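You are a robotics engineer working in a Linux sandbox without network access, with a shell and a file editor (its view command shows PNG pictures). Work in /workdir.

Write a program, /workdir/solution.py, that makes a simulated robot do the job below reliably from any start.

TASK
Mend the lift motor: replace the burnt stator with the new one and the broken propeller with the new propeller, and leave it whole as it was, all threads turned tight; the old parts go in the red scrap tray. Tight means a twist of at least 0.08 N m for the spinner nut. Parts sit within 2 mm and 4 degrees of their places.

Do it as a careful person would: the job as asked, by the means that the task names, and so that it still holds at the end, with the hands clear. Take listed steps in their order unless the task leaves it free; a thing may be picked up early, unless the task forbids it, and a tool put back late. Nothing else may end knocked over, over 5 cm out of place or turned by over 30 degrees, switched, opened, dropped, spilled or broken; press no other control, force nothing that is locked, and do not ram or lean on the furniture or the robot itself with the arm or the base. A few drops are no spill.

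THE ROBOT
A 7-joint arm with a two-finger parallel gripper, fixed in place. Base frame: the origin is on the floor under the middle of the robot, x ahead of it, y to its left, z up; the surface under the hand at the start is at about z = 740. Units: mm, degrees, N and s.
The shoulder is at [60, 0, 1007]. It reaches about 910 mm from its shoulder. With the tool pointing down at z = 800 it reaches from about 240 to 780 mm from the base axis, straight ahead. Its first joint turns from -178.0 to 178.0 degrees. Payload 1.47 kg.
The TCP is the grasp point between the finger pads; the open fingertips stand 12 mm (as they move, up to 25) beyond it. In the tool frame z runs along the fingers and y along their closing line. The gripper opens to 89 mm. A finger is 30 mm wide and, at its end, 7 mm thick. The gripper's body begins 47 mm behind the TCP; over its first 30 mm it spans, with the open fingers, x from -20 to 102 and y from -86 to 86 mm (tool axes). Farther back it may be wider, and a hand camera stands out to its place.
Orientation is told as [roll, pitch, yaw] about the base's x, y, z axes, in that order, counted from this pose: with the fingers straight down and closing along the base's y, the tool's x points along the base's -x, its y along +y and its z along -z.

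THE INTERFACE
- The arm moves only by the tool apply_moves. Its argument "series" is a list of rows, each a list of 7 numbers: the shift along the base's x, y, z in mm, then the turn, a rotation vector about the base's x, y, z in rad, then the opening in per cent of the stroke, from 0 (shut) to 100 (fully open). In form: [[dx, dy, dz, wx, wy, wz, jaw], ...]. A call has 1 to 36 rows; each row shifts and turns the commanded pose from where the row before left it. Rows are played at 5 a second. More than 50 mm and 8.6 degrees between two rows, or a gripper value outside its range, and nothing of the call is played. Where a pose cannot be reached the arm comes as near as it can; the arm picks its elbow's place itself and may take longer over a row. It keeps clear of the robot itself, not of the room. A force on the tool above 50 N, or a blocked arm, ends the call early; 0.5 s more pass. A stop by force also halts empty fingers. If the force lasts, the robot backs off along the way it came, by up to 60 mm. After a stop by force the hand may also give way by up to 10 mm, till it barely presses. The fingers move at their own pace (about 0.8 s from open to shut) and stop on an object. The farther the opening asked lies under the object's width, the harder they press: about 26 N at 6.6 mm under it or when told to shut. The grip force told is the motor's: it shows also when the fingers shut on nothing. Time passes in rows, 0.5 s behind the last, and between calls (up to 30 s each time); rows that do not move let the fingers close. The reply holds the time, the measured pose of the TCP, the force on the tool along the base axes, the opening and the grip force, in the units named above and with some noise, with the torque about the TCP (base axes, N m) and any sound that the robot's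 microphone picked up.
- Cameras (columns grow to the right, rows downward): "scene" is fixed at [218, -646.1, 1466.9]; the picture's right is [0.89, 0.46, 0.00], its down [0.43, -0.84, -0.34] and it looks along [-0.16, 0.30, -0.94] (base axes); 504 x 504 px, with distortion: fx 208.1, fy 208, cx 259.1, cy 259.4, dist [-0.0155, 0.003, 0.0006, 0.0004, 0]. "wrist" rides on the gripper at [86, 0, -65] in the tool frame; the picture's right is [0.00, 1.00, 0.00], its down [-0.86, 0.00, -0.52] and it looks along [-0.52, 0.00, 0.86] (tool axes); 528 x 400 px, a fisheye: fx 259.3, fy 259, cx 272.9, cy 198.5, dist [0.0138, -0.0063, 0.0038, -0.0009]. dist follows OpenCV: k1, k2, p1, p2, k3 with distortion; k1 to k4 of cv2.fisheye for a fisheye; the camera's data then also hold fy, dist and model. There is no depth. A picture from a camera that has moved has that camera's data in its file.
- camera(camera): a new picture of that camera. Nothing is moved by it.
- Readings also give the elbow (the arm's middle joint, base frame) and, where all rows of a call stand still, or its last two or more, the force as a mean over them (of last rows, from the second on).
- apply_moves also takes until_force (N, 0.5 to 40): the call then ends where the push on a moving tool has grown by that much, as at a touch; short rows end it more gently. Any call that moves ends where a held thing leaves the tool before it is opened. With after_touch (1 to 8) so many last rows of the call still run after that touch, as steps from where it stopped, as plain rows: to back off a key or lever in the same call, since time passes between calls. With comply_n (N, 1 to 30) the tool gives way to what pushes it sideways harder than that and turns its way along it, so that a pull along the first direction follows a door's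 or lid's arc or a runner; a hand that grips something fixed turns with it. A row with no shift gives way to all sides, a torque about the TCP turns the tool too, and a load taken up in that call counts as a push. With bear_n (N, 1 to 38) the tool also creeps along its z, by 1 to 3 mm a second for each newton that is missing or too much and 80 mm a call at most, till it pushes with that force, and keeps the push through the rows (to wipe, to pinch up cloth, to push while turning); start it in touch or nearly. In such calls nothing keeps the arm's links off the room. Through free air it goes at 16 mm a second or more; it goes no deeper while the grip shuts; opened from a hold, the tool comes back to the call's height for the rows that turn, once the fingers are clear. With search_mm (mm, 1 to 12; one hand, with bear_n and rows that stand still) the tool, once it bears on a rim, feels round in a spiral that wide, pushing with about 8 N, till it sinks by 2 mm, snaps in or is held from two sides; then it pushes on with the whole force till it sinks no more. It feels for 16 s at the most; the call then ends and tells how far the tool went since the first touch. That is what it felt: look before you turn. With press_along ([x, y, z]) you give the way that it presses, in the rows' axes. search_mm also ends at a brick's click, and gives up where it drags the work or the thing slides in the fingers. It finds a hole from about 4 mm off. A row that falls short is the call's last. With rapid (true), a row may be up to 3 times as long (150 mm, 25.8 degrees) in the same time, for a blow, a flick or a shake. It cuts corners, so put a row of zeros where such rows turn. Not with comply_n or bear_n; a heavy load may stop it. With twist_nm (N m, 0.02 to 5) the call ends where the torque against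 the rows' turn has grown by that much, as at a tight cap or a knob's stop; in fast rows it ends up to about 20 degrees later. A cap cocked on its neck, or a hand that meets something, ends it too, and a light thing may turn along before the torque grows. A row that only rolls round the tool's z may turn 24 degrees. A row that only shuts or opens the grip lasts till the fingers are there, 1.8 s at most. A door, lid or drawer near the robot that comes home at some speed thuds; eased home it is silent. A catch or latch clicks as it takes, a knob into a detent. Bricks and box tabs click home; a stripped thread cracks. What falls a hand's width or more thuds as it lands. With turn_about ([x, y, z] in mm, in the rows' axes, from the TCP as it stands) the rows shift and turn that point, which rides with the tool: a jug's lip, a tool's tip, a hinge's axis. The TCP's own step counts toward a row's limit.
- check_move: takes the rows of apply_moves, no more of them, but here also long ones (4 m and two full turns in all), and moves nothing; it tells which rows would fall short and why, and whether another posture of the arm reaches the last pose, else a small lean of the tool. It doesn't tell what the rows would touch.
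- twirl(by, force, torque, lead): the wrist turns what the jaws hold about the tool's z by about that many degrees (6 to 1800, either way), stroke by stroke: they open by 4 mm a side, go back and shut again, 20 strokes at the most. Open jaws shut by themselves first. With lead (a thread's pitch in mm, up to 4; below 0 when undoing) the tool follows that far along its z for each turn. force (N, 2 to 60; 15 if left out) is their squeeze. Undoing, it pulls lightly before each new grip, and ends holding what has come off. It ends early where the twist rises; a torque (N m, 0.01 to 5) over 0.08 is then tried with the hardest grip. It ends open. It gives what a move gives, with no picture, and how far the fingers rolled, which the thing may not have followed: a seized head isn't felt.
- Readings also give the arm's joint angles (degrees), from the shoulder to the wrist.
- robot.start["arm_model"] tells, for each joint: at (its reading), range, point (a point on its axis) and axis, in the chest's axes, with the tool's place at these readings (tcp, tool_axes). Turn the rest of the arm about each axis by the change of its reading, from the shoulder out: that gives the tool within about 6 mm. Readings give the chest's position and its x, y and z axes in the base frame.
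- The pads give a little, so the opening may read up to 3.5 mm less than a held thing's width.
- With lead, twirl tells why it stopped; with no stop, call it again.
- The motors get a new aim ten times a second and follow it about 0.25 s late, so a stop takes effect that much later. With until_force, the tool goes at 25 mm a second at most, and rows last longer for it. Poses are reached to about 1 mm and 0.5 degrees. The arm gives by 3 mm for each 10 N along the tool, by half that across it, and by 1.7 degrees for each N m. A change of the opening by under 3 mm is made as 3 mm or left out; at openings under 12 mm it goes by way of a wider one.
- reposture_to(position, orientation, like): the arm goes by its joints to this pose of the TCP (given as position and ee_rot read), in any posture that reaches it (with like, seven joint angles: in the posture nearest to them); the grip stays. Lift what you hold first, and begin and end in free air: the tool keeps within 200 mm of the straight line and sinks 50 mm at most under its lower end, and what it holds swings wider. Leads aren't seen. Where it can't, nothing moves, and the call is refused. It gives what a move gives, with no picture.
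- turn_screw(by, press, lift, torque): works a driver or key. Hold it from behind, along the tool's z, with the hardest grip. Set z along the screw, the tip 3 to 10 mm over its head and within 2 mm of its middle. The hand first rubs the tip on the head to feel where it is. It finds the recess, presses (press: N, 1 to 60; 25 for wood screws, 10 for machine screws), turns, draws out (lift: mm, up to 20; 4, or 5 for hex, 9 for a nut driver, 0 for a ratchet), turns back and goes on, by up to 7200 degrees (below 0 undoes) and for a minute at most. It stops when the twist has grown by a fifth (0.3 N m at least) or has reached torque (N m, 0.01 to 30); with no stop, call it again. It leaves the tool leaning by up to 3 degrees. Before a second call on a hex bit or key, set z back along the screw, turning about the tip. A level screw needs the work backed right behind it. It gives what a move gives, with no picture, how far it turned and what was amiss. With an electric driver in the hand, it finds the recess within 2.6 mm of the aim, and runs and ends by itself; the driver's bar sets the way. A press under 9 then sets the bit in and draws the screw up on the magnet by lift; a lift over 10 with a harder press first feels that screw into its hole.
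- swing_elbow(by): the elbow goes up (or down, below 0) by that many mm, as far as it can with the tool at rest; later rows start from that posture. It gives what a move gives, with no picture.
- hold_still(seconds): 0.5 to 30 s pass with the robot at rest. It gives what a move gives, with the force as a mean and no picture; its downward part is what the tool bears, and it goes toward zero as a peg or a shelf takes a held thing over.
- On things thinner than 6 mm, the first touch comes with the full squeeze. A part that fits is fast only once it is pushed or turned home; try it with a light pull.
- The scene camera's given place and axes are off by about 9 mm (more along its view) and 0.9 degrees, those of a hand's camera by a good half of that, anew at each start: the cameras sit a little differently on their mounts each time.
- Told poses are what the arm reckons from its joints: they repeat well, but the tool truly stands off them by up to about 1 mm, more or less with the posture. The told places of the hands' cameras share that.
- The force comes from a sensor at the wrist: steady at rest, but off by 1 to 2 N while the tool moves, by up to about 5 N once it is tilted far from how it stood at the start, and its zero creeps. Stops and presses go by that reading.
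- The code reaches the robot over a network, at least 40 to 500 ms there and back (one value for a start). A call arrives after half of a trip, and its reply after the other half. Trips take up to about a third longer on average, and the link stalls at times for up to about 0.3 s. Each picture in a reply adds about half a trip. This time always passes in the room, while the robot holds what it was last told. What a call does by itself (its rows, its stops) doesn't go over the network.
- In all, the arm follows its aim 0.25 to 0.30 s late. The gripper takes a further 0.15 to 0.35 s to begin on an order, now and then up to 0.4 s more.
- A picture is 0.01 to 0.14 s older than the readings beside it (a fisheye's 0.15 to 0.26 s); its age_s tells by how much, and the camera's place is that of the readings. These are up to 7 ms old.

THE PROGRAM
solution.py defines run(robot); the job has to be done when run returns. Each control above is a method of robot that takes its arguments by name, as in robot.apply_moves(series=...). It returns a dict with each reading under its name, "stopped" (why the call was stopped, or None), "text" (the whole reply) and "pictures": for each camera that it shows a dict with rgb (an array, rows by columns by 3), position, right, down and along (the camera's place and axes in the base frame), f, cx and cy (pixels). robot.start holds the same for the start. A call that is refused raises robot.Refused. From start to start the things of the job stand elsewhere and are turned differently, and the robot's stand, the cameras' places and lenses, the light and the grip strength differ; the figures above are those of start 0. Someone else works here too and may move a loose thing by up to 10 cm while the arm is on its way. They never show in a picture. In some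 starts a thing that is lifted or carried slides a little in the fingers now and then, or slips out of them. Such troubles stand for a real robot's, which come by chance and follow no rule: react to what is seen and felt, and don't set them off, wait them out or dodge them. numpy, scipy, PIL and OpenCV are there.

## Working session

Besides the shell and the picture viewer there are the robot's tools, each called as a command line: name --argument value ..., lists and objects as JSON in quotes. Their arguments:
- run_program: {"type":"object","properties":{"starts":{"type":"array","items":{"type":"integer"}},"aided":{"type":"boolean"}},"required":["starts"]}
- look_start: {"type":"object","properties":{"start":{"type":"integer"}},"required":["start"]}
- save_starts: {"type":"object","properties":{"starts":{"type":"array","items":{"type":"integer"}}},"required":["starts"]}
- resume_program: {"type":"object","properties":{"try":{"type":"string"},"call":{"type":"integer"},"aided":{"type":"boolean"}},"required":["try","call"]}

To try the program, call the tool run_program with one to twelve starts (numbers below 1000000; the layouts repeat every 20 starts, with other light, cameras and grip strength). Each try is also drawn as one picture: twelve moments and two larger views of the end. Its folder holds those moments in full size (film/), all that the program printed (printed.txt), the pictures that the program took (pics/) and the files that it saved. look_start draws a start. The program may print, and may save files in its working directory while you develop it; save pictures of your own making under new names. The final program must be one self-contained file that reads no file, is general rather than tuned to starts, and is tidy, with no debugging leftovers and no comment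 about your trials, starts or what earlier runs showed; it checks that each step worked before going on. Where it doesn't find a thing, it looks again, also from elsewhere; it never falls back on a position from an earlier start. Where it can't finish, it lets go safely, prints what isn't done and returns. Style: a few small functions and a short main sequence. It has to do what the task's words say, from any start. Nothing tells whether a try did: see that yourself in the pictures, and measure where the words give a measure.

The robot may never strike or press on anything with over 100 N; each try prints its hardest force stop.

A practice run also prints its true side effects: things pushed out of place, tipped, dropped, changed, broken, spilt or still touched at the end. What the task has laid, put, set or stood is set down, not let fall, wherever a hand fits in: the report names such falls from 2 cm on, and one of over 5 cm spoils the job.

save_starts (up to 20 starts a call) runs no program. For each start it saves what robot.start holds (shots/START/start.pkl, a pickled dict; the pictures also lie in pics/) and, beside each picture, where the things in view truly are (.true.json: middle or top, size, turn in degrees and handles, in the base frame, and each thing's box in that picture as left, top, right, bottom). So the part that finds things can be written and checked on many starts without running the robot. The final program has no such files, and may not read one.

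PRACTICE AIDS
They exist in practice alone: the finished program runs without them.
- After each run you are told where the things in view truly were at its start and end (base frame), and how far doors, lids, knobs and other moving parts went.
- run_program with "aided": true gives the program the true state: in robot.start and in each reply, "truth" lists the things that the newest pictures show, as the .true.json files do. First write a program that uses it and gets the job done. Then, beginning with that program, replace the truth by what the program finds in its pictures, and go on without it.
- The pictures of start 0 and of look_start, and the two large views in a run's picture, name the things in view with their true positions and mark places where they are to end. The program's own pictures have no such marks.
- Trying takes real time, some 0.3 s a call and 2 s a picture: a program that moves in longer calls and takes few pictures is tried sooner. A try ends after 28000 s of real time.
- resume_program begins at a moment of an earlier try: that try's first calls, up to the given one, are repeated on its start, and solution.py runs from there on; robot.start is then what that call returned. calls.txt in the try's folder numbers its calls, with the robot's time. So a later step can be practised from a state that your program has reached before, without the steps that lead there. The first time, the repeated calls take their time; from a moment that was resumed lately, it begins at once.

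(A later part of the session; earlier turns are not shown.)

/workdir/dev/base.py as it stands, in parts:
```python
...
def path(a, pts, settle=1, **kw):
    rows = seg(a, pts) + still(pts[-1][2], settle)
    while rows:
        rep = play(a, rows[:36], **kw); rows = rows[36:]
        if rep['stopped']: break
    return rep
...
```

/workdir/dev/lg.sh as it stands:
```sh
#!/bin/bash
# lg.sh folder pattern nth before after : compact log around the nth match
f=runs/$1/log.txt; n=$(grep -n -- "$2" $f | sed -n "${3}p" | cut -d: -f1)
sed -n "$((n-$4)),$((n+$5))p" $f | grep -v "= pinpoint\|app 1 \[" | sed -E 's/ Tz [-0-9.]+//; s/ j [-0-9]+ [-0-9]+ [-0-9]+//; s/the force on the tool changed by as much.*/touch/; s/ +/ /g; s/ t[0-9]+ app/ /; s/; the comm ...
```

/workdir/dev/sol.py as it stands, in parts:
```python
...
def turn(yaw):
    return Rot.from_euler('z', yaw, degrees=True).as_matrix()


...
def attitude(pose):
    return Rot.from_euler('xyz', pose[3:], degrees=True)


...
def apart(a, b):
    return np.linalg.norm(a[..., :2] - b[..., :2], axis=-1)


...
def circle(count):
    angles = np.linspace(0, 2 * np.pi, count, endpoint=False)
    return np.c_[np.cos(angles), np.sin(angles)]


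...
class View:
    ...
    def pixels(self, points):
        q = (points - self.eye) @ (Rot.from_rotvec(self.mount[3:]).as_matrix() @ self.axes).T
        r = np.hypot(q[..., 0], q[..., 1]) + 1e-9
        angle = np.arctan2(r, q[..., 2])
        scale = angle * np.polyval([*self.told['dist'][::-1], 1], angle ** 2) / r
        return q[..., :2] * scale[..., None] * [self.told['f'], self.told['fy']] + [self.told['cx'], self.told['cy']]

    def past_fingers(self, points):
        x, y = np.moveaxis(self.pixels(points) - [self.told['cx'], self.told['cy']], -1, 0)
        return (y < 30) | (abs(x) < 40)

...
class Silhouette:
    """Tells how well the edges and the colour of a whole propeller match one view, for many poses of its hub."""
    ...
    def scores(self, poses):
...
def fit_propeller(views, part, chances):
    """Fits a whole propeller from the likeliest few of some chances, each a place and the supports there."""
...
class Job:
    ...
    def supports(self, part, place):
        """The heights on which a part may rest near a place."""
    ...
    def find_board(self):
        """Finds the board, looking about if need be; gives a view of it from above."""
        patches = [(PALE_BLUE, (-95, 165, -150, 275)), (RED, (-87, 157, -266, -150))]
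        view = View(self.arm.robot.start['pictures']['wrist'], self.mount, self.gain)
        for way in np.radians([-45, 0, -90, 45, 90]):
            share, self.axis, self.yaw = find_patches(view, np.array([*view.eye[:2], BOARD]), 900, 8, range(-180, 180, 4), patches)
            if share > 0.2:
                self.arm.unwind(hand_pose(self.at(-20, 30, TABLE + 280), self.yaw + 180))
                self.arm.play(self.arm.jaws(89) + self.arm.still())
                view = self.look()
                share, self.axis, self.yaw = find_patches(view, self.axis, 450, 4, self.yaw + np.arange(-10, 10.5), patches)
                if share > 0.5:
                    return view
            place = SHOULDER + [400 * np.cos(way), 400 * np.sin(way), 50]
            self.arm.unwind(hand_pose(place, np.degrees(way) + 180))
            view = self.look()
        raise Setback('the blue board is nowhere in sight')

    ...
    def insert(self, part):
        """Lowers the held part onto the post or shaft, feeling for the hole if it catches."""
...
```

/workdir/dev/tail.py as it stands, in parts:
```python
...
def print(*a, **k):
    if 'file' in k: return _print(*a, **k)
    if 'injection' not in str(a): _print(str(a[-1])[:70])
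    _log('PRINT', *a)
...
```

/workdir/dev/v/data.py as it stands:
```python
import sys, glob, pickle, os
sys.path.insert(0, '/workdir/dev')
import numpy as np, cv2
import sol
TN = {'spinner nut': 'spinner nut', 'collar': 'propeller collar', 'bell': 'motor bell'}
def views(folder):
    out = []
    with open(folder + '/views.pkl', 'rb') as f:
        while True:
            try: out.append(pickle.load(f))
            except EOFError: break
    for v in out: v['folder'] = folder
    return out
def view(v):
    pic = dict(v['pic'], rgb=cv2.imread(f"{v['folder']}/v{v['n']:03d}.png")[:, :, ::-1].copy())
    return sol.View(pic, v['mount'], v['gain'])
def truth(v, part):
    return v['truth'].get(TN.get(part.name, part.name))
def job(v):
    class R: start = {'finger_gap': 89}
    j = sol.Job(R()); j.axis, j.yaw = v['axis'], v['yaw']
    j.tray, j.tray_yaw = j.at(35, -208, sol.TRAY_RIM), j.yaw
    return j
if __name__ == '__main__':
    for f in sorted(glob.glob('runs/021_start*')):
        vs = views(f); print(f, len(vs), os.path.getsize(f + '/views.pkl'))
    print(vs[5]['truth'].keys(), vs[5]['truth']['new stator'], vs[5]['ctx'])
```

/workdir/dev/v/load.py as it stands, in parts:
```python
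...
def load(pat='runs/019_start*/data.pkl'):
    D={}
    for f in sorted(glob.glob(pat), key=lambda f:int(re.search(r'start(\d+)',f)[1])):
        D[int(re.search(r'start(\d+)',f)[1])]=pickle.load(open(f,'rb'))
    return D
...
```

```bash
cd /workdir; dev/lg.sh 028_start2 "PRINT" 1 6 62 | cut -c1-150
```

```text
 44  2 [ 436.1 -541.9 855. ] [ 0. 0. -25.] F [ 0.2 -0.1 0.4] gap 20.8 
 45  15 [ 436.3 -542.7 855.3] [ -0.2 -0.1 -84.9] F [-0.1 -0.2 -1.2] gap 20.3 
 46  7 until=1.6 [ 436.3 -542.6 857.8] [ -0.1 -0.1 -84.9] F [-0.2 -0.2 -1.3] gap 20.3 
 47  2 [ 436.3 -542.4 876.2] [ -0.1 -0.1 -84.9] F [-0.2 -0.3 -1.3] gap 20.3 
> lay
 48  15 [ 242.8 -520.2 807.5] [ 0.1 0.2 -133.7] F [ 0. -0.1 0.1] gap 0.0 row 14: the held thing left the tool
PRINT Setback: stopped in row 14: the held thing left the tool
> recover
 49  2 [ 242.8 -520.3 807.5] [ -0.1 0.2 -133.7] F [-0.4 -0.2 -0.1] gap 0.0 
 50  3 [ 243.4 -520.4 847.7] [ 0. 0.2 -133.7] F [ 0.1 -0.3 -0.4] gap 9.9 
 51  8 [ 435.5 -542.2 873.7] [ 0. 0.2 -136.1] F [ 0.2 -0.4 -0.1] gap 9.9 
 52 camera TRUE [241.0, -506.0, 750.0] foot 733.0 yaw 4.0 tilt 108
 = sight_motor [ 436.4 -542.3 820. ]
> put_aside spinner nut
> locate spinner nut
 53  8 [ 243.2 -520.3 915.1] [ 0.3 0. -136. ] F [-0.8 0. -0.2] gap 60.5 
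 54 camera TRUE [241.0, -506.0, 750.0] foot 733.0 yaw 4.0 tilt 108
 = search spinner nut True [ 247.8 -494.7 750.2] [-34.4 -83.1]
 55  14 [ 243.2 -505.8 807.5] [ -0.5 -0.4 137.5] F [-0.3 0.1 3.3] gap 60.8 
 56 camera TRUE [241.0, -506.0, 750.0] foot 733.0 yaw 4.0 tilt 108
 57  12 [ 243. -504.4 805.5] [ 0.1 0.1 67.6] F [ 0. -0.5 -0.3] gap 60.5 
 58 camera TRUE [241.0, -506.0, 750.0] foot 733.0 yaw 4.0 tilt 108
 = settle spinner nut 0.85 [ 242.1 -504.8 749.8] on 740 tilt [-51.9 -91.6]
 = locate spinner nut [ 247.6 -495.2 752.7] mid [ 241.6 -505.6 749.4] tilt [-51.9 -91.6] head 0.0 TRUE [241.0, -506.0, 750.0] foot 733.0 yaw 4.0 tilt 
> uncover spinner nut
 = best_grasp spinner nut uv [-162.1 -113.3] room 8.0 shift 0 yaw 106 z 740.6
> grasp spinner nut
 59  5 [ 240.7 -508.3 805.3] [ 0.3 -10.3 60.7] F [-0.1 0. -0.4] gap 34.4 
 60  9 until=4 [ 240. -508.3 766.9] [ -0.1 -10.2 60.3] F [ 0. -0.1 0.3] gap 34.4 row 9: touch
 64  4 until=6 [ 239.6 -508. 775.8] [ -0.1 -10.1 60.4] F [-0.2 -0.2 -1.2] gap 20.3 
 65  3 [ 240. -507.5 809.3] [ -0.1 -10.1 60.4] F [-0.4 0. -1.7] gap 20.3 
> lay
 66  36 [ 245.4 -360.7 798.1] [ 1.2 67.9 -135. ] F [0.9 1.7 8.2] gap 20.0 
 68  13 until=3 [ 245.1 -360.4 797.3] [ 1.2 68.1 -135.1] F [-0.3 -0.2 -1.9] gap 20.0 row 2: touch
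PRINT Setback: the spinner nut found no rest
> recover
 69  2 [ 244.2 -360.1 797.4] [ -0.2 67.6 -136.3] F [-0. -0.3 -1.6] gap 20.0 
> lay
 71  25 [ 243.6 -361.5 797. ] [ 0.9 68.1 -135.2] F [-0.9 -0.3 6.4] gap 20.0 
 72  13 until=3 [ 243.7 -361.5 797.3] [ 0.4 68.2 -135.6] F [-0.5 -0.7 -0.5] gap 20.0 row 2: touch
PRINT Setback: the spinner nut found no rest
> recover
 73  2 [ 244.5 -360.6 797.5] [ 0.4 68.1 -135.6] F [-0.5 -0.6 -0.5] gap 20.0 
> lay
 75  25 [ 242.9 -361.5 796.9] [ 0.6 67.9 -135.3] F [-0.7 -0.7 4.6] gap 20.0 
 76  13 until=3 [ 243.2 -361.2 797.2] [ 0.7 67.9 -135.3] F [-0.4 -0.2 -0.8] gap 20.0 row 2: touch
PRINT Setback: the spinner nut found no rest
> recover
 77  2 [ 243.6 -359.7 797.2] [ -0.6 67.9 -136.4] F [ 0. -0.3 -0.9] gap 20.0 
> lay
 79  25 [ 244.1 -361.3 797. ] [ 1.2 68.1 -135. ] F [0.2 0. 4.3] gap 20.0 
 80  13 until=3 [ 244.3 -361.1 797.2] [ 0.8 68.1 -135.4] F [-0.1 0.6 1.2] gap 20.0 row 2: touch
PRINT Setback: the spinner nut found no rest
> put_aside spinner nut
> lay
 81  25 [ 243.4 -360.1 797. ] [ 0.6 67.5 -135.4] F [-0.7 -0.6 2.4] gap 20.0 
 82  13 until=3 [ 243.2 -360.1 797.3] [ 0.5 67.9 -135.6] F [ 0. -0.8 1.1] gap 20.0 row 2: touch
PRINT Setback: the spinner nut found no rest
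```

```bash
cd /workdir; ls runs/028_start2/film; grep -n "^  6[678] " runs/028_start2/log.txt | cut -c1-200; python3 - <<'E'
import cv2, glob, numpy as np
fs = sorted(glob.glob('/workdir/runs/028_start2/film/*'))
im = [cv2.imread(f) for f in (fs[6], fs[-1])]
print([i.shape for i in im])
cv2.imwrite('/tmp/a.png', np.hstack([cv2.resize(i, (int(i.shape[1] * 520 / i.shape[0]), 520)) for i in im]))
E
```

```text
00_0s.png
01_16s.png
02_49s.png
03_69s.png
04_88s.png
05_108s.png
06_146s.png
07_179s.png
08_220s.png
09_269s.png
10_338s.png
11_391s.png
95:  66 t159 app 36 [ 245.4 -360.7  798.1] [   1.2   67.9 -135. ] F [0.9 1.7 8.2] Tz 0.07 gap 20.0 j 7 41 -154 
96:  67 t160 app 1 [ 245.4 -360.7  798. ] [   1.2   67.9 -135. ] F [0.8 1.5 7.7] Tz 0.05 gap 20.0 j 7 41 -154 
97:  68 t161 app 13 until=3 [ 245.1 -360.4  797.3] [   1.2   68.1 -135.1] F [-0.3 -0.2 -1.9] Tz 0.01 gap 20.0 j 7 41 -154 row 2: the force on the tool changed by as much a
[(400, 640, 3), (400, 640, 3)]
```

View /tmp/a.png

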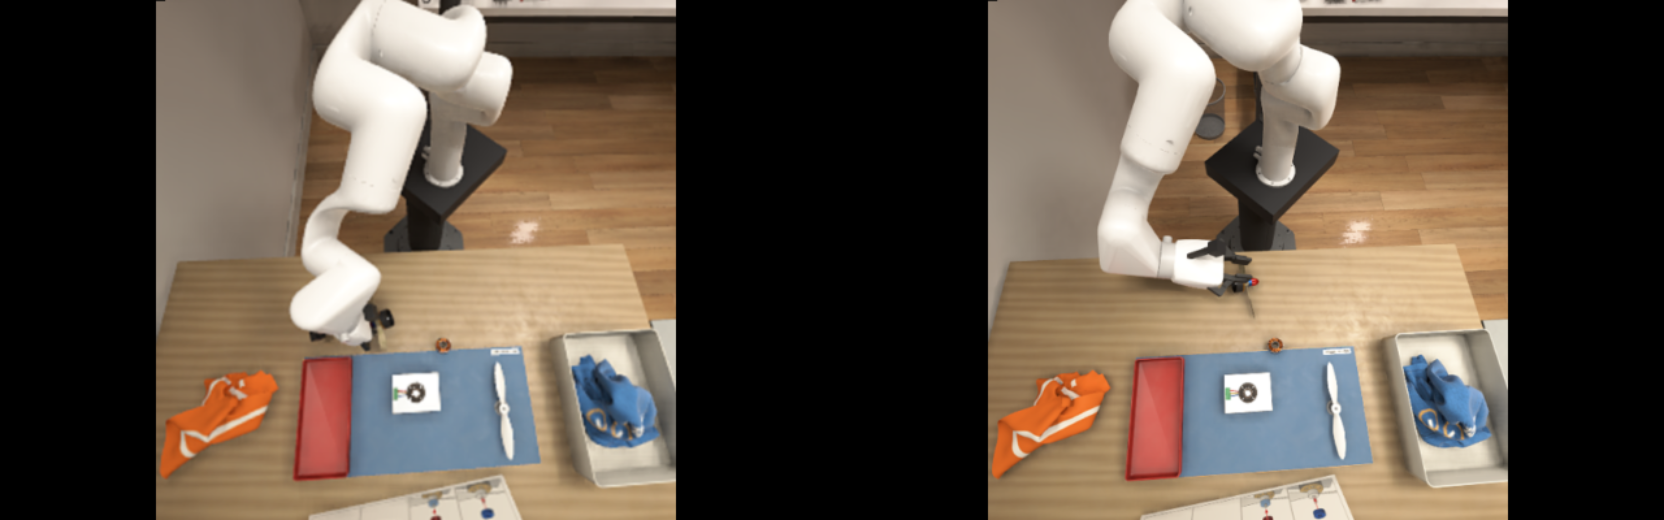

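```bash
cd /workdir; sed -n '/> unscrew/,/> lay/p' runs/028_start2/log.txt | head -30 | cut -c1-200 | sed -E 's/ j [-0-9]+ [-0-9]+ [-0-9]+//; s/ +/ /g'; echo; grep -l "heard: pop" runs/02[1-8]*/log.txt | wc -l; for f in runs/02[1-8]*/log.txt; do sed -n '/> unscrew/,/> lay/p' $f | head -40 | grep -q "pop" && echo POP $f; done; echo; sed -n '/> unscrew/,/> lay/p' runs/028_start1/log.txt | head -30 | cut -c1-200 | sed -E 's/ j [-0-9]+ [-0-9]+ [-0-9]+//; s/ +/ /g' | grep "app 15\|until"
```

```text
> unscrew
 17 t28 app 1 [ 436.4 -542. 847.2] [ 0. 0.3 44.1] F [ 0. 0.1 -0.3] Tz 0.01 gap 34.4 
 18 t29 app 4 [ 436.2 -541.6 847.6] [ 0.2 0.2 -25.4] F [-0.3 0.3 -0.1] Tz 0.01 gap 30.4 
 19 t31 app 2 [ 436.6 -542.5 847.3] [ 0. -0.3 -25.1] F [ 0.4 -0.5 0.6] Tz 0.11 gap 20.0 
 20 t35 app 15 [ 436.3 -542.7 848.1] [ -0.1 -0.1 -85. ] F [-0.1 -0.5 0.1] Tz 0.02 gap 20.0 
 21 t39 app 14 [ 436.2 -542.5 847.8] [ 0. -0.1 -25.3] F [-0.2 -0.3 -0.2] Tz 0.01 gap 30.1 
 22 t41 app 2 [ 436.3 -542.7 848. ] [ 0. -0.1 -25.2] F [ 0. -1. 0.] Tz -0.02 gap 20.8 
 23 t45 app 15 [ 436.5 -542.3 848.7] [ -0.2 -0.1 -85.1] F [-0.2 -0.8 -1.5] Tz -0.03 gap 20.8 
 24 t48 app 14 [ 437.7 -542.4 849.5] [ 0. -0.1 -25.3] F [-0.2 -0.2 -0.2] Tz 0.0 gap 29.6 
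 25 t50 app 2 [ 436. -542.1 848.4] [ 0. -0.1 -25.1] F [-0.3 0.8 0. ] Tz 0.02 gap 20.8 
 26 t54 app 15 [ 436.5 -541.7 849.3] [ 0. 0.3 -85. ] F [ 1.9 0.1 -0.1] Tz 0.01 gap 20.8 
 27 t58 app 14 [ 435.5 -541.9 849.8] [ -0.1 0.1 -25.4] F [-0.1 0. -0.1] Tz 0.01 gap 29.6 
 28 t60 app 2 [ 436.6 -542.7 848.9] [ -0.1 0.1 -25.3] F [ 0.6 -0.9 -0.3] Tz 0.01 gap 20.0 
 29 t65 app 15 [ 436.3 -542.6 850. ] [ 0. 0. -85.3] F [ 0.4 -0.4 -1.5] Tz 0.02 gap 20.0 
 30 t69 app 14 [ 436. -542.5 850.6] [ 0.2 0.2 -25.1] F [-0.2 -0.3 0. ] Tz 0.0 gap 30.1 heard: pop
 31 t71 app 2 [ 436.4 -542.2 850.9] [ -0.5 -0.1 -25.1] F [-0.9 -0.1 0.2] Tz 0.0 gap 20.8 
 32 t74 app 15 [ 436.5 -542.6 851.7] [ -0.3 -0.1 -85. ] F [-0.3 -0.1 -0.8] Tz 0.0 gap 20.8 
 33 t79 app 14 [ 436.5 -542.5 851.8] [ -0.2 -0.2 -25.5] F [-0.3 0.1 -0.7] Tz 0.0 gap 30.1 
 34 t80 app 2 [ 436.7 -542.2 850.6] [ 0. 0.3 -25.2] F [-0.1 -0.2 -0.2] Tz 0.01 gap 20.8 
 35 t84 app 15 [ 436.3 -542.1 851.7] [ 0. 0.1 -84.9] F [-0.3 -0.2 -1.3] Tz 0.0 gap 20.3 
 36 t88 app 14 [ 436.6 -542.3 852.1] [ -0.2 0.2 -25.4] F [-0.2 -0.4 -0.2] Tz 0.0 gap 29.6 
 37 t90 app 2 [ 436.7 -542.4 852.5] [ 0.3 0. -25.2] F [ 0. -0.4 0. ] Tz 0.0 gap 20.0 
 38 t93 app 15 [ 436.4 -542.1 853.4] [ 0.2 -0.3 -85.1] F [ 0.1 -0.4 -0.6] Tz 0.0 gap 20.0 
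 39 t98 app 14 [ 436.7 -542.4 854.3] [ 0.3 -0.2 -25.4] F [ 0.1 -0.1 0. ] Tz -0.01 gap 30.1 
 40 t99 app 2 [ 436.6 -542.2 852.4] [ -0.1 0. -24.9] F [ 0.3 -0.1 0.9] Tz 0.0 gap 20.8 
 41 t103 app 15 [ 436.5 -542.2 852.6] [ -0.1 -0.1 -84.8] F [-0. -0.3 -0.1] Tz 0.0 gap 20.8 
 42 t104 app 7 until=1.6 [ 436.4 -542.2 852.6] [ -0.1 -0.1 -84.8] F [-0.2 -0.5 -0.3] Tz -0.01 gap 20.8 row 2: the force on the tool changed by as much a
 43 t108 app 14 [ 436.6 -542. 851.8] [ 0. 0. -25.7] F [-0.1 0. -0.1] Tz -0.01 gap 30.1 
 44 t109 app 2 [ 436.1 -541.9 855. ] [ 0. 0. -25.] F [ 0.2 -0.1 0.4] Tz -0.01 gap 20.8 
 45 t113 app 15 [ 436.3 -542.7 855.3] [ -0.2 -0.1 -84.9] F [-0.1 -0.2 -1.2] Tz 0.0 gap 20.3 

32
POP runs/028_start2/log.txt

 20 t34 app 15 [ 471.7 -366.4 846.7] [ 0. 0.2 -71.3] F [-0.6 -0.3 -2. ] Tz 0.02 gap 20.5 
 23 t43 app 15 [ 471.7 -366.3 848.8] [ -0.1 -0.2 -71.5] F [-0.9 -2.2 -0.8] Tz 0.02 gap 20.9 
 26 t53 app 15 [ 471.6 -365.7 849.3] [ 0.1 0.1 -71.3] F [ 0.5 -0. -0.8] Tz 0.02 gap 20.2 
 29 t63 app 15 [ 471.8 -365.4 850. ] [ -0.2 0.3 -71.5] F [ 1. 2.7 -2.5] Tz -0.02 gap 20.5 
 32 t72 app 15 [ 471.4 -365.5 851. ] [ -0.2 0.2 -70.9] F [ 1.1 2.4 -1.5] Tz -0.02 gap 20.9 
 35 t82 app 15 [ 471.6 -365.7 851.4] [ -0.1 0.1 -71.5] F [ 0.3 -0.3 -1.7] Tz 0.01 gap 20.2 
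 38 t92 app 15 [ 471.6 -365.6 851.7] [ 0. 0.2 -71.4] F [ 1. 2.6 -1. ] Tz 0.0 gap 20.5 
 41 t101 app 15 [ 471.6 -365.5 853.8] [ -0.1 0. -71.6] F [-0.2 0.2 -0.5] Tz 0.0 gap 20.9 
 42 t103 app 7 until=1.6 [ 471.6 -365.4 856.9] [ -0.1 0. -71.7] F [ 0. 0.3 -0.2] Tz -0.01 gap 20.9 
```

```bash
cd /workdir; cat runs/02*/log.txt | grep -o "heard.*" | cut -c1-60 | sort | uniq -c | sort -rn | head; for f in runs/02[1-8]*/log.txt; do a=$(grep -c "> put_aside bell" $f); b=$(sed -n '/> put_aside bell/,/> lay/p' $f | grep -c "heard: pop"); [ $a -gt 0 ] && echo -n "$b "; done; echo; for s in 1 8; do echo "== $s"; grep -n "INJECT\|PRINT\|= locate\|> nudge\|= best_grasp\|FAILED" runs/028_start$s/log.txt | grep -v "by injection" | awk '/broken/{f=1} f' | sed 's/ propeller//; s/ mid \[[^]]*\]//; s/ \+/ /g' | cut -c1-150 | uniq -f1 | head -19; done
```

```text
     39 heard: pop
     25 heard: snap
      7 heard: thud
1 1 1 1 1 1 1 1 1 1 1 1 1 1 1 1 1 1 1 1 1 1 1 1 1 1 1 1 1 1 1 
== 1
85:INJECT broken 3 of 17
110: = locate broken [ 460.9 -408.3 771.4] tilt [ 8.6 -5.2] head -8.0 TRUE [477.0, -410.0, 774.0] foot 754.0 yaw 172.0 tilt 10
112: = best_grasp broken uv [ 24.2 -36.8] room 8.0 shift 55 yaw -143 z 778.3
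120:INJECT broken 1 of 19
145: = locate broken [ 434.5 -434.5 749. ] tilt [0. 0.] head -26.4 TRUE [448.0, -440.0, 754.0] foot 749.0 yaw 154.0 tilt 0
147: = best_grasp broken uv [ 22.1 -74.5] room 8.0 shift -72 yaw -161 z 749.0
152:PRINT Setback: the broken is not in the fingers
188: = measure broken FAILED
257:PRINT Setback: the broken cannot be found
293: = measure broken FAILED
372:PRINT Setback: the broken cannot be found
412: = measure broken FAILED
487:PRINT Setback: the broken cannot be found
531: = measure broken FAILED
625: = locate broken [ 431.3 -438.8 760.1] tilt [-30.6 -77. ] head 159.8 TRUE [444.0, -449.0, 761.0] foot 747.0 yaw 159.0 tilt 82
627: = best_grasp broken uv [ 27.3 -89.8] room 8.0 shift 55 yaw -155 z 747.8
628:> nudge broken
650: = locate broken [ 423.6 -461.2 749. ] tilt [0. 0.] head -14.9 TRUE [439.0, -464.0, 754.0] foot 749.0 yaw 165.0 tilt 180
652: = best_grasp broken uv [ 33.4 -101.1] room 8.0 shift 0 yaw -150 z 750.8
== 8
86:INJECT broken 12 of 18
111: = locate broken [ 463.7 -531.7 749. ] tilt [0. 0.] head -31.2 TRUE [477.0, -540.0, 754.0] foot 749.0 yaw 149.0 tilt 0
113: = best_grasp broken uv [ 14.2 -122. ] room 8.0 shift 55 yaw 15 z 749.0
121:PRINT Setback: the broken is not in the fingers
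145: = locate broken [ 455.6 -545.4 758.4] tilt [36.8 59.6] head -28.7 TRUE [472.0, -549.0, 760.0] foot 744.0 yaw 150.0 tilt 108
147: = best_grasp broken uv [ 15.8 -127.4] room 6.1 shift 72 yaw 17 z 744.5
148:> nudge broken
168: = locate broken [ 469.4 -523.1 749. ] tilt [0. 0.] head -28.1 TRUE [483.0, -530.0, 754.0] foot 749.0 yaw 152.0 tilt 0
170: = best_grasp broken uv [ 11.9 -112. ] room 8.0 shift 0 yaw -162 z 750.8
178:INJECT broken 1 of 7
228: = measure broken FAILED
306:PRINT Setback: the broken cannot be found
338: = measure broken FAILED
416:PRINT Setback: the broken cannot be found
449: = measure broken FAILED
516:PRINT Setback: the broken cannot be found
539: = measure broken FAILED
613:PRINT Setback: the broken cannot be found
645: = measure broken FAILED
```

```bash
cd /workdir; for s in 1 4 8 10 12 15 19; do awk -v s=$s '/= locate/{loc=$0; sub(/.*TRUE/,"",loc)} /= best_grasp/{if($0 !~ /shift 0/){g=$0; sub(/.*propeller/,"",g); n=0; on=1; out=""} else on=0} on&&/> nudge/{on=0} on&&/ app /{n++; z=$0; sub(/.*app [0-9]+ (until=[0-9.]+ )?\[ *[-0-9.]+ +[-0-9.]+ +/,"",z); sub(/\].*/,"",z); gp=$0; sub(/.*gap /,"",gp); sub(/ .*/,"",gp); f=$0; sub(/.*F \[ *[-0-9.]+ +[-0-9.]+ +/,"",f); sub(/\].*/,"",f); if(n>1) out=out sprintf(" (%.1f %s F%s)", z-25, gp, f)} on&&(/> lay/||/PRINT/){print s, g, loc, out, substr($0,1,5); on=0}' runs/028_start$s/log.txt; done | sed 's/ \+/ /g; s/room [-0-9.]* //; s/yaw [-0-9.]* //g; s/\[[0-9., -]*,[0-9., -]*\]//' | cut -c1-220 | head -30
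```

```text
1 uv [ 24.2 -36.8] shift 55 z 778.3  foot 754.0 tilt 10 (778.5 36.4 F-0.1) (778.5 23.8 F0. ) (786.3 23.8 F-0.3) (823.2 23.8 F-0.3) > lay
1 uv [ 22.1 -74.5] shift -72 z 749.0  foot 749.0 tilt 0 (749.6 35.6 F0.2) (760.6 3.6 F6. ) PRINT
1 uv [31.7 27.7] shift 72 z 767.0  foot 769.0 tilt 0 (766.5 36.4 F0.5) (766.6 22.3 F0.6) (774.2 22.3 F0.1) (847.7 22.3 F0.2) > lay
1 uv [43.4 65.6] shift -55 z 749.0  foot 749.0 tilt 0 (749.5 36.0 F0.6) (757.3 9.7 F6.3) PRINT
1 uv [49.6 75.4] shift 55 z 749.0  foot 749.0 tilt 0 (749.2 36.4 F0.6) (757.4 8.6 F6.8) PRINT
4 uv [ 22.1 -83.1] shift 72 z 749.0  foot 749.0 tilt 0 (749.2 34.8 F0. ) (749.1 34.8 F0. ) (749.3 34.8 F-0.2) (760.5 2.8 F5.7) PRINT
4 uv [ 32.6 -134.7] shift 55 z 751.3  foot 743.0 tilt 163 (751.9 35.6 F0.4) (752.0 2.0 F0.5) PRINT
4 uv [10. 12.2] shift 55 z 805.1  foot 787.0 tilt 171 (805.5 36.0 F0.2) (805.4 23.6 F0.3) (813.6 23.6 F0.1) (850.7 23.6 F0. ) > lay
8 uv [ 14.2 -122. ] shift 55 z 749.0  foot 749.0 tilt 0 (749.6 35.7 F0.7) (750.3 35.7 F-0.1) (750.3 35.7 F-0.1) (750.3 35.7 F-0.1) (759.3 2.4 F4. ) PRINT
10 uv [ 12.8 -69.1] shift -55 z 747.6  foot 745.0 tilt 17 (748.3 35.6 F2.2) (748.3 1.6 F3.2) PRINT
10 uv [ 19.5 -73.3] shift -55 z 741.5  foot 749.0 tilt 0 (748.3 36.0 F1.3) PRINT
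10 uv [ 22.1 -71.6] shift -72 z 749.0  foot 749.0 tilt 0 (753.0 35.6 F1.2) (753.9 35.6 F0.1) (765.2 3.6 F5.1) PRINT
10 uv [ 40.1 168.5] shift 55 z 749.0  foot 749.0 tilt 0 (748.4 36.0 F1.8) (758.4 6.4 F9.5) PRINT
10 uv [ 44.2 167.3] shift 55 z 749.0  foot 749.0 tilt 0 (749.1 35.6 F0.3) (758.6 6.8 F7.7) PRINT
10 uv [ 50.8 160.4] shift 55 z 749.0  foot 749.0 tilt 0 (748.5 35.6 F0.7) (749.6 35.6 F0.3) (758.8 7.2 F7. ) PRINT
12 uv [ 44.1 168.8] shift 55 z 749.0  foot 749.0 tilt 180 (748.7 35.5 F0.6) (758.4 6.7 F10.2) PRINT
12 uv [ 47. 164.] shift 55 z 749.0  foot 749.0 tilt 180 (748.8 36.3 F0.7) (760.6 1.9 F10. ) PRINT
12 uv [ 48.9 160.8] shift 55 z 749.0  foot 749.0 tilt 180 (748.4 35.5 F1.6) (760.2 1.9 F11.2) PRINT
19 uv [ 11.7 -122.7] shift 55 z 749.0  foot 749.0 tilt 0 (846.5 36.3 F0.4) (846.5 36.3 F0.1) (847.1 36.3 F-0.1) (845.5 36.3 F-0.1) (845.7 0.0 F0. ) PRINT
19 uv [ 13.9 -121.9] shift 55 z 749.0  foot 749.0 tilt 0 (752.1 35.6 F1.1) (753.5 35.6 F0.2) (753.4 35.6 F0.3) (753.4 35.6 F0.3) (753.0 35.6 F0. ) (763.7 4.0 F5.1) PRINT
19 uv [ 15.2 -129.4] shift -72 z 749.0  foot 749.0 tilt 0 (749.5 34.4 F0.1) (749.5 34.4 F0.1) (749.6 34.4 F0.2) (758.7 5.6 F7.7) PRINT
```

```bash
cd /workdir/dev/v && python3 props.py >/dev/null && cat > pf12.py <<'E'
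import sys; sys.path.insert(0, '/workdir/dev/v')
from data import *
from sol import *
np.set_printoptions(precision=0, suppress=True, linewidth=200)
C = pickle.load(open('/tmp/props.pkl', 'rb')); L = []
for k, c in C.items():
    t = c['t']
    if not 55 < t['tilt'] < 125: continue
    h = np.array(t['centre'], float) + (15 * turn(t['yaw'])[:, 0] if 'bro' in k[1] else 0)
    vis = lambda v, d: 50 < view(v).pixels(h)[0] < 478 and 50 < view(v).pixels(h)[1] < 330 and view(v).past_fingers(h) and np.linalg.norm(view(v).eye - h) < d
    far = [v for v in c['far'] if vis(v, 330)]; pairs = [p for p in c['pairs'] if vis(p[0], 230) and vis(p[1], 230)]
    print(k[:2], t['tilt'], h, len(far), len(pairs), end=' ')
    for vv in ([far[:1]] if far else []) + pairs[:1]:
        V = [view(v) for v in vv]; j = job(vv[0]); part = j.broken if 'bro' in k[1] else j.propeller
        S = [Silhouette(v, part) for v in V]; best = None
        for roll in (-80, 80):
            w = np.array([6, 6, 5, 35, 10, 8]); x0 = np.r_[h, roll, 0, t['yaw'] + 180]
            r = differential_evolution(lambda x: -np.mean([s.scores(x.T) for s in S], 0), np.c_[x0 - w, x0 + w], popsize=20, maxiter=60, tol=0, seed=0, polish=False, updating='deferred', vectorized=True)
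            if best is None or r.fun < best.fun: best = r
        got = max(fit_propeller(V, part, [(h + [2, 2, 0], j.supports(part, h))]), key=lambda m: m.score)
        print(f'| best {-best.fun:.2f} roll {best.x[3]:.0f} got {got.score:.2f} off {apart(got.spot, h):.0f}', end=' ')
        if len(L) < 12:
          for v in V:
            cc = v.pixels(h); im = cv2.resize(cv2.getRectSubPix(np.clip(v.rgb[..., ::-1], 0, 255).astype(np.uint8), (200, 200), tuple(map(float, cc))), (300, 300))
            for q in v.pixels(attitude(best.x).apply(Silhouette.POINTS) + best.x[:3]): cv2.circle(im, tuple(map(int, (q - cc) * 1.5 + 150)), 1, (0, 255, 0), -1)
            L.append(im)
    print()
L = (L + [L[0] * 0] * 12)[:12]
cv2.imwrite('/tmp/a.png', np.vstack([np.hstack(L[i:i + 4]) for i in (0, 4, 8)]))
E
python3 pf12.py
```

```text
('026_start10', 'broken propeller') 82 [ 337. -654.  760.] 153 19 | best 0.49 roll 109 got 0.41 off 7 | best 0.51 roll 101 got 0.23 off 17 
('028_start1', 'broken propeller') 82 [ 430. -444.  761.] 20 2 | best 0.51 roll 84 got 0.40 off 11 | best 0.56 roll 83 got 0.48 off 6 
('028_start10', 'new propeller') 82 [ 554. -484.  761.] 1 1 | best 0.51 roll -83 got 0.47 off 8 | best 0.51 roll 100 got 0.51 off 7 
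('028_start10', 'new propeller') 82 [ 554. -493.  761.] 6 3 | best 0.51 roll -85 got 0.53 off 7 | best 0.52 roll 99 got 0.52 off 6 
('028_start10', 'new propeller') 82 [ 526. -536.  761.] 5 3 | best 0.57 roll 86 got 0.51 off 9 | best 0.58 roll 85 got 0.60 off 6 
('028_start4', 'broken propeller') 82 [ 621. -118.  761.] 28 4 | best 0.46 roll 84 got 0.46 off 6 | best 0.67 roll 83 got 0.25 off 20 
('028_start8', 'broken propeller') 108 [ 459. -542.  760.] 1 1 | best 0.69 roll -66 got 0.69 off 7 | best 0.55 roll -70 got 0.55 off 5 
('028_start8', 'broken propeller') 100 [ 459. -531.  761.] 37 7 | best 0.64 roll 81 got 0.32 off 5 | best 0.42 roll 81 got 0.10 off 3 
```

View /tmp/a.png

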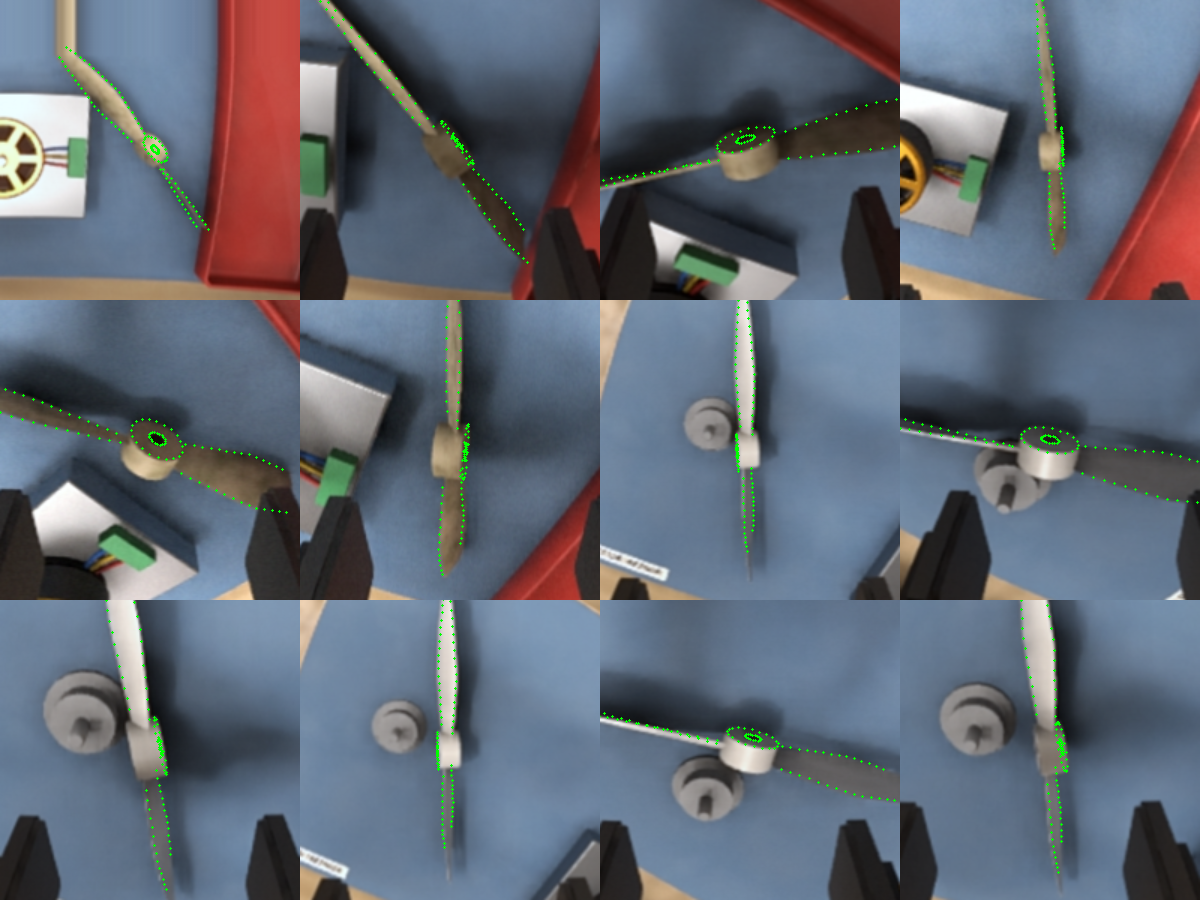

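```bash
cd /workdir; for s in 15 19; do echo "== $s"; grep -n "INJECT\|PRINT\|= locate\|> nudge\|= best_grasp\|FAILED\|find_patches" runs/028_start$s/log.txt | grep -v "by injection" | awk '/broken/{f=1} f' | sed 's/ propeller//; s/ mid \[[^]]*\]//; s/ \+/ /g; s/= find_patches/tray/' | cut -c1-150 | uniq -f1 | head -24; done
```

```text
== 15
84:INJECT broken 10 of 18
97: tray 0.97 [ 421.2 -607.3 773. ] -46.0
109: = locate broken [ 480.5 -507.4 749. ] tilt [0. 0.] head -14.0 TRUE [495.0, -511.0, 754.0] foot 749.0 yaw 166.0 tilt 0
111: = best_grasp broken uv [ 7.9 -93.6] room 0.5 shift 0 yaw -148 z 750.8
122:INJECT broken 5 of 8
135: tray 0.77 [ 421.2 -607.3 773. ] -46.0
147: = locate broken [ 436.3 -575.5 753. ] tilt [0. 0.] head -41.2 TRUE [448.0, -585.0, 758.0] foot 753.0 yaw 139.0 tilt 0
149: = best_grasp broken uv [ 26.1 -172.7] room -2.4 shift 0 yaw -175 z 754.8
150:> nudge broken
170: = locate broken [ 423.6 -563.1 753. ] tilt [0. 0.] head -40.4 TRUE [435.0, -573.0, 758.0] foot 753.0 yaw 140.0 tilt 0
172: = best_grasp broken uv [ 8.4 -173.1] room -2.1 shift 0 yaw 6 z 754.8
173:> nudge broken
194: = locate broken [ 410.9 -550.7 753. ] tilt [0. 0.] head -40.2 TRUE [422.0, -560.0, 758.0] foot 753.0 yaw 140.0 tilt 0
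196: = best_grasp broken uv [ -9.4 -173.7] room -1.4 shift 0 yaw 6 z 754.8
197:> nudge broken
218: = locate broken [ 397.2 -564.6 753. ] tilt [0. 0.] head -42.4 TRUE [408.0, -574.0, 758.0] foot 753.0 yaw 138.0 tilt 0
220: = best_grasp broken uv [ -8.9 -193.2] room 8.0 shift 0 yaw -176 z 754.8
224:PRINT Setback: the fingers met something over the broken
235: tray 0.76 [ 406.2 -619.8 773. ] -46.0
247: = locate broken [ 396.8 -564.2 753. ] tilt [0. 0.] head -41.9 TRUE [408.0, -574.0, 758.0] foot 753.0 yaw 138.0 tilt 0
249: = best_grasp broken uv [ -9.4 -193.2] room -1.2 shift 0 yaw -176 z 754.8
253:PRINT Setback: the fingers met something over the broken
264: tray 0.76 [ 406.2 -619.8 773. ] -48.0
276: = locate broken [ 397. -564.5 753. ] tilt [0. 0.] head -42.2 TRUE [408.0, -574.0, 758.0] foot 753.0 yaw 138.0 tilt 0
== 19
87:INJECT broken 11 of 18
100: tray 0.98 [ 314.6 -714.3 773. ] -45.0
112: = locate broken [ 358.5 -637.5 749. ] tilt [0. 0.] head -32.2 TRUE [371.0, -645.0, 754.0] foot 749.0 yaw 148.0 tilt 0
114: = best_grasp broken uv [ 11.7 -122.7] room 8.0 shift 55 yaw 13 z 749.0
122:PRINT Setback: the broken is not in the fingers
133: tray 0.97 [ 314.6 -714.3 773. ] -45.0
145: = locate broken [ 358.3 -637.3 749. ] tilt [0. 0.] head -31.7 TRUE [371.0, -645.0, 754.0] foot 749.0 yaw 148.0 tilt 0
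147: = best_grasp broken uv [ 11.5 -122.7] room 8.0 shift 55 yaw 13 z 749.0
148:> nudge broken
168: = locate broken [ 360.6 -638.5 749. ] tilt [0. 0.] head -29.9 TRUE [373.0, -646.0, 754.0] foot 749.0 yaw 150.0 tilt 0
170: = best_grasp broken uv [ 13.9 -121.9] room 8.0 shift 55 yaw 15 z 749.0
179:PRINT Setback: the broken is not in the fingers
191: tray 0.40 [ 315.9 -715.5 773. ] -45.0
203: = locate broken [ 365.6 -635.1 749. ] tilt [0. 0.] head -46.7 TRUE [375.0, -646.0, 754.0] foot 749.0 yaw 134.0 tilt 0
205: = best_grasp broken uv [ 15.1 -116. ] room 8.0 shift 0 yaw 178 z 750.8
216:INJECT broken 0 of 8
229: tray 0.97 [ 313.4 -713. 773. ] -45.0
241: = locate broken [ 356.2 -644.7 749. ] tilt [0. 0.] head -53.2 TRUE [364.0, -657.0, 754.0] foot 749.0 yaw 127.0 tilt 0
243: = best_grasp broken uv [ 15.2 -129.4] room 3.3 shift -72 yaw -8 z 749.0
250:PRINT Setback: the broken is not in the fingers
262: tray 0.97 [ 313.4 -713. 773. ] -45.0
275: = locate broken [ 353.2 -653.6 749. ] tilt [0. 0.] head -46.2 TRUE [363.0, -664.0, 754.0] foot 749.0 yaw 134.0 tilt 0
277: = best_grasp broken uv [ 19.4 -137.8] room -12.7 shift 0 yaw -1 z 750.8
278:> nudge broken
```

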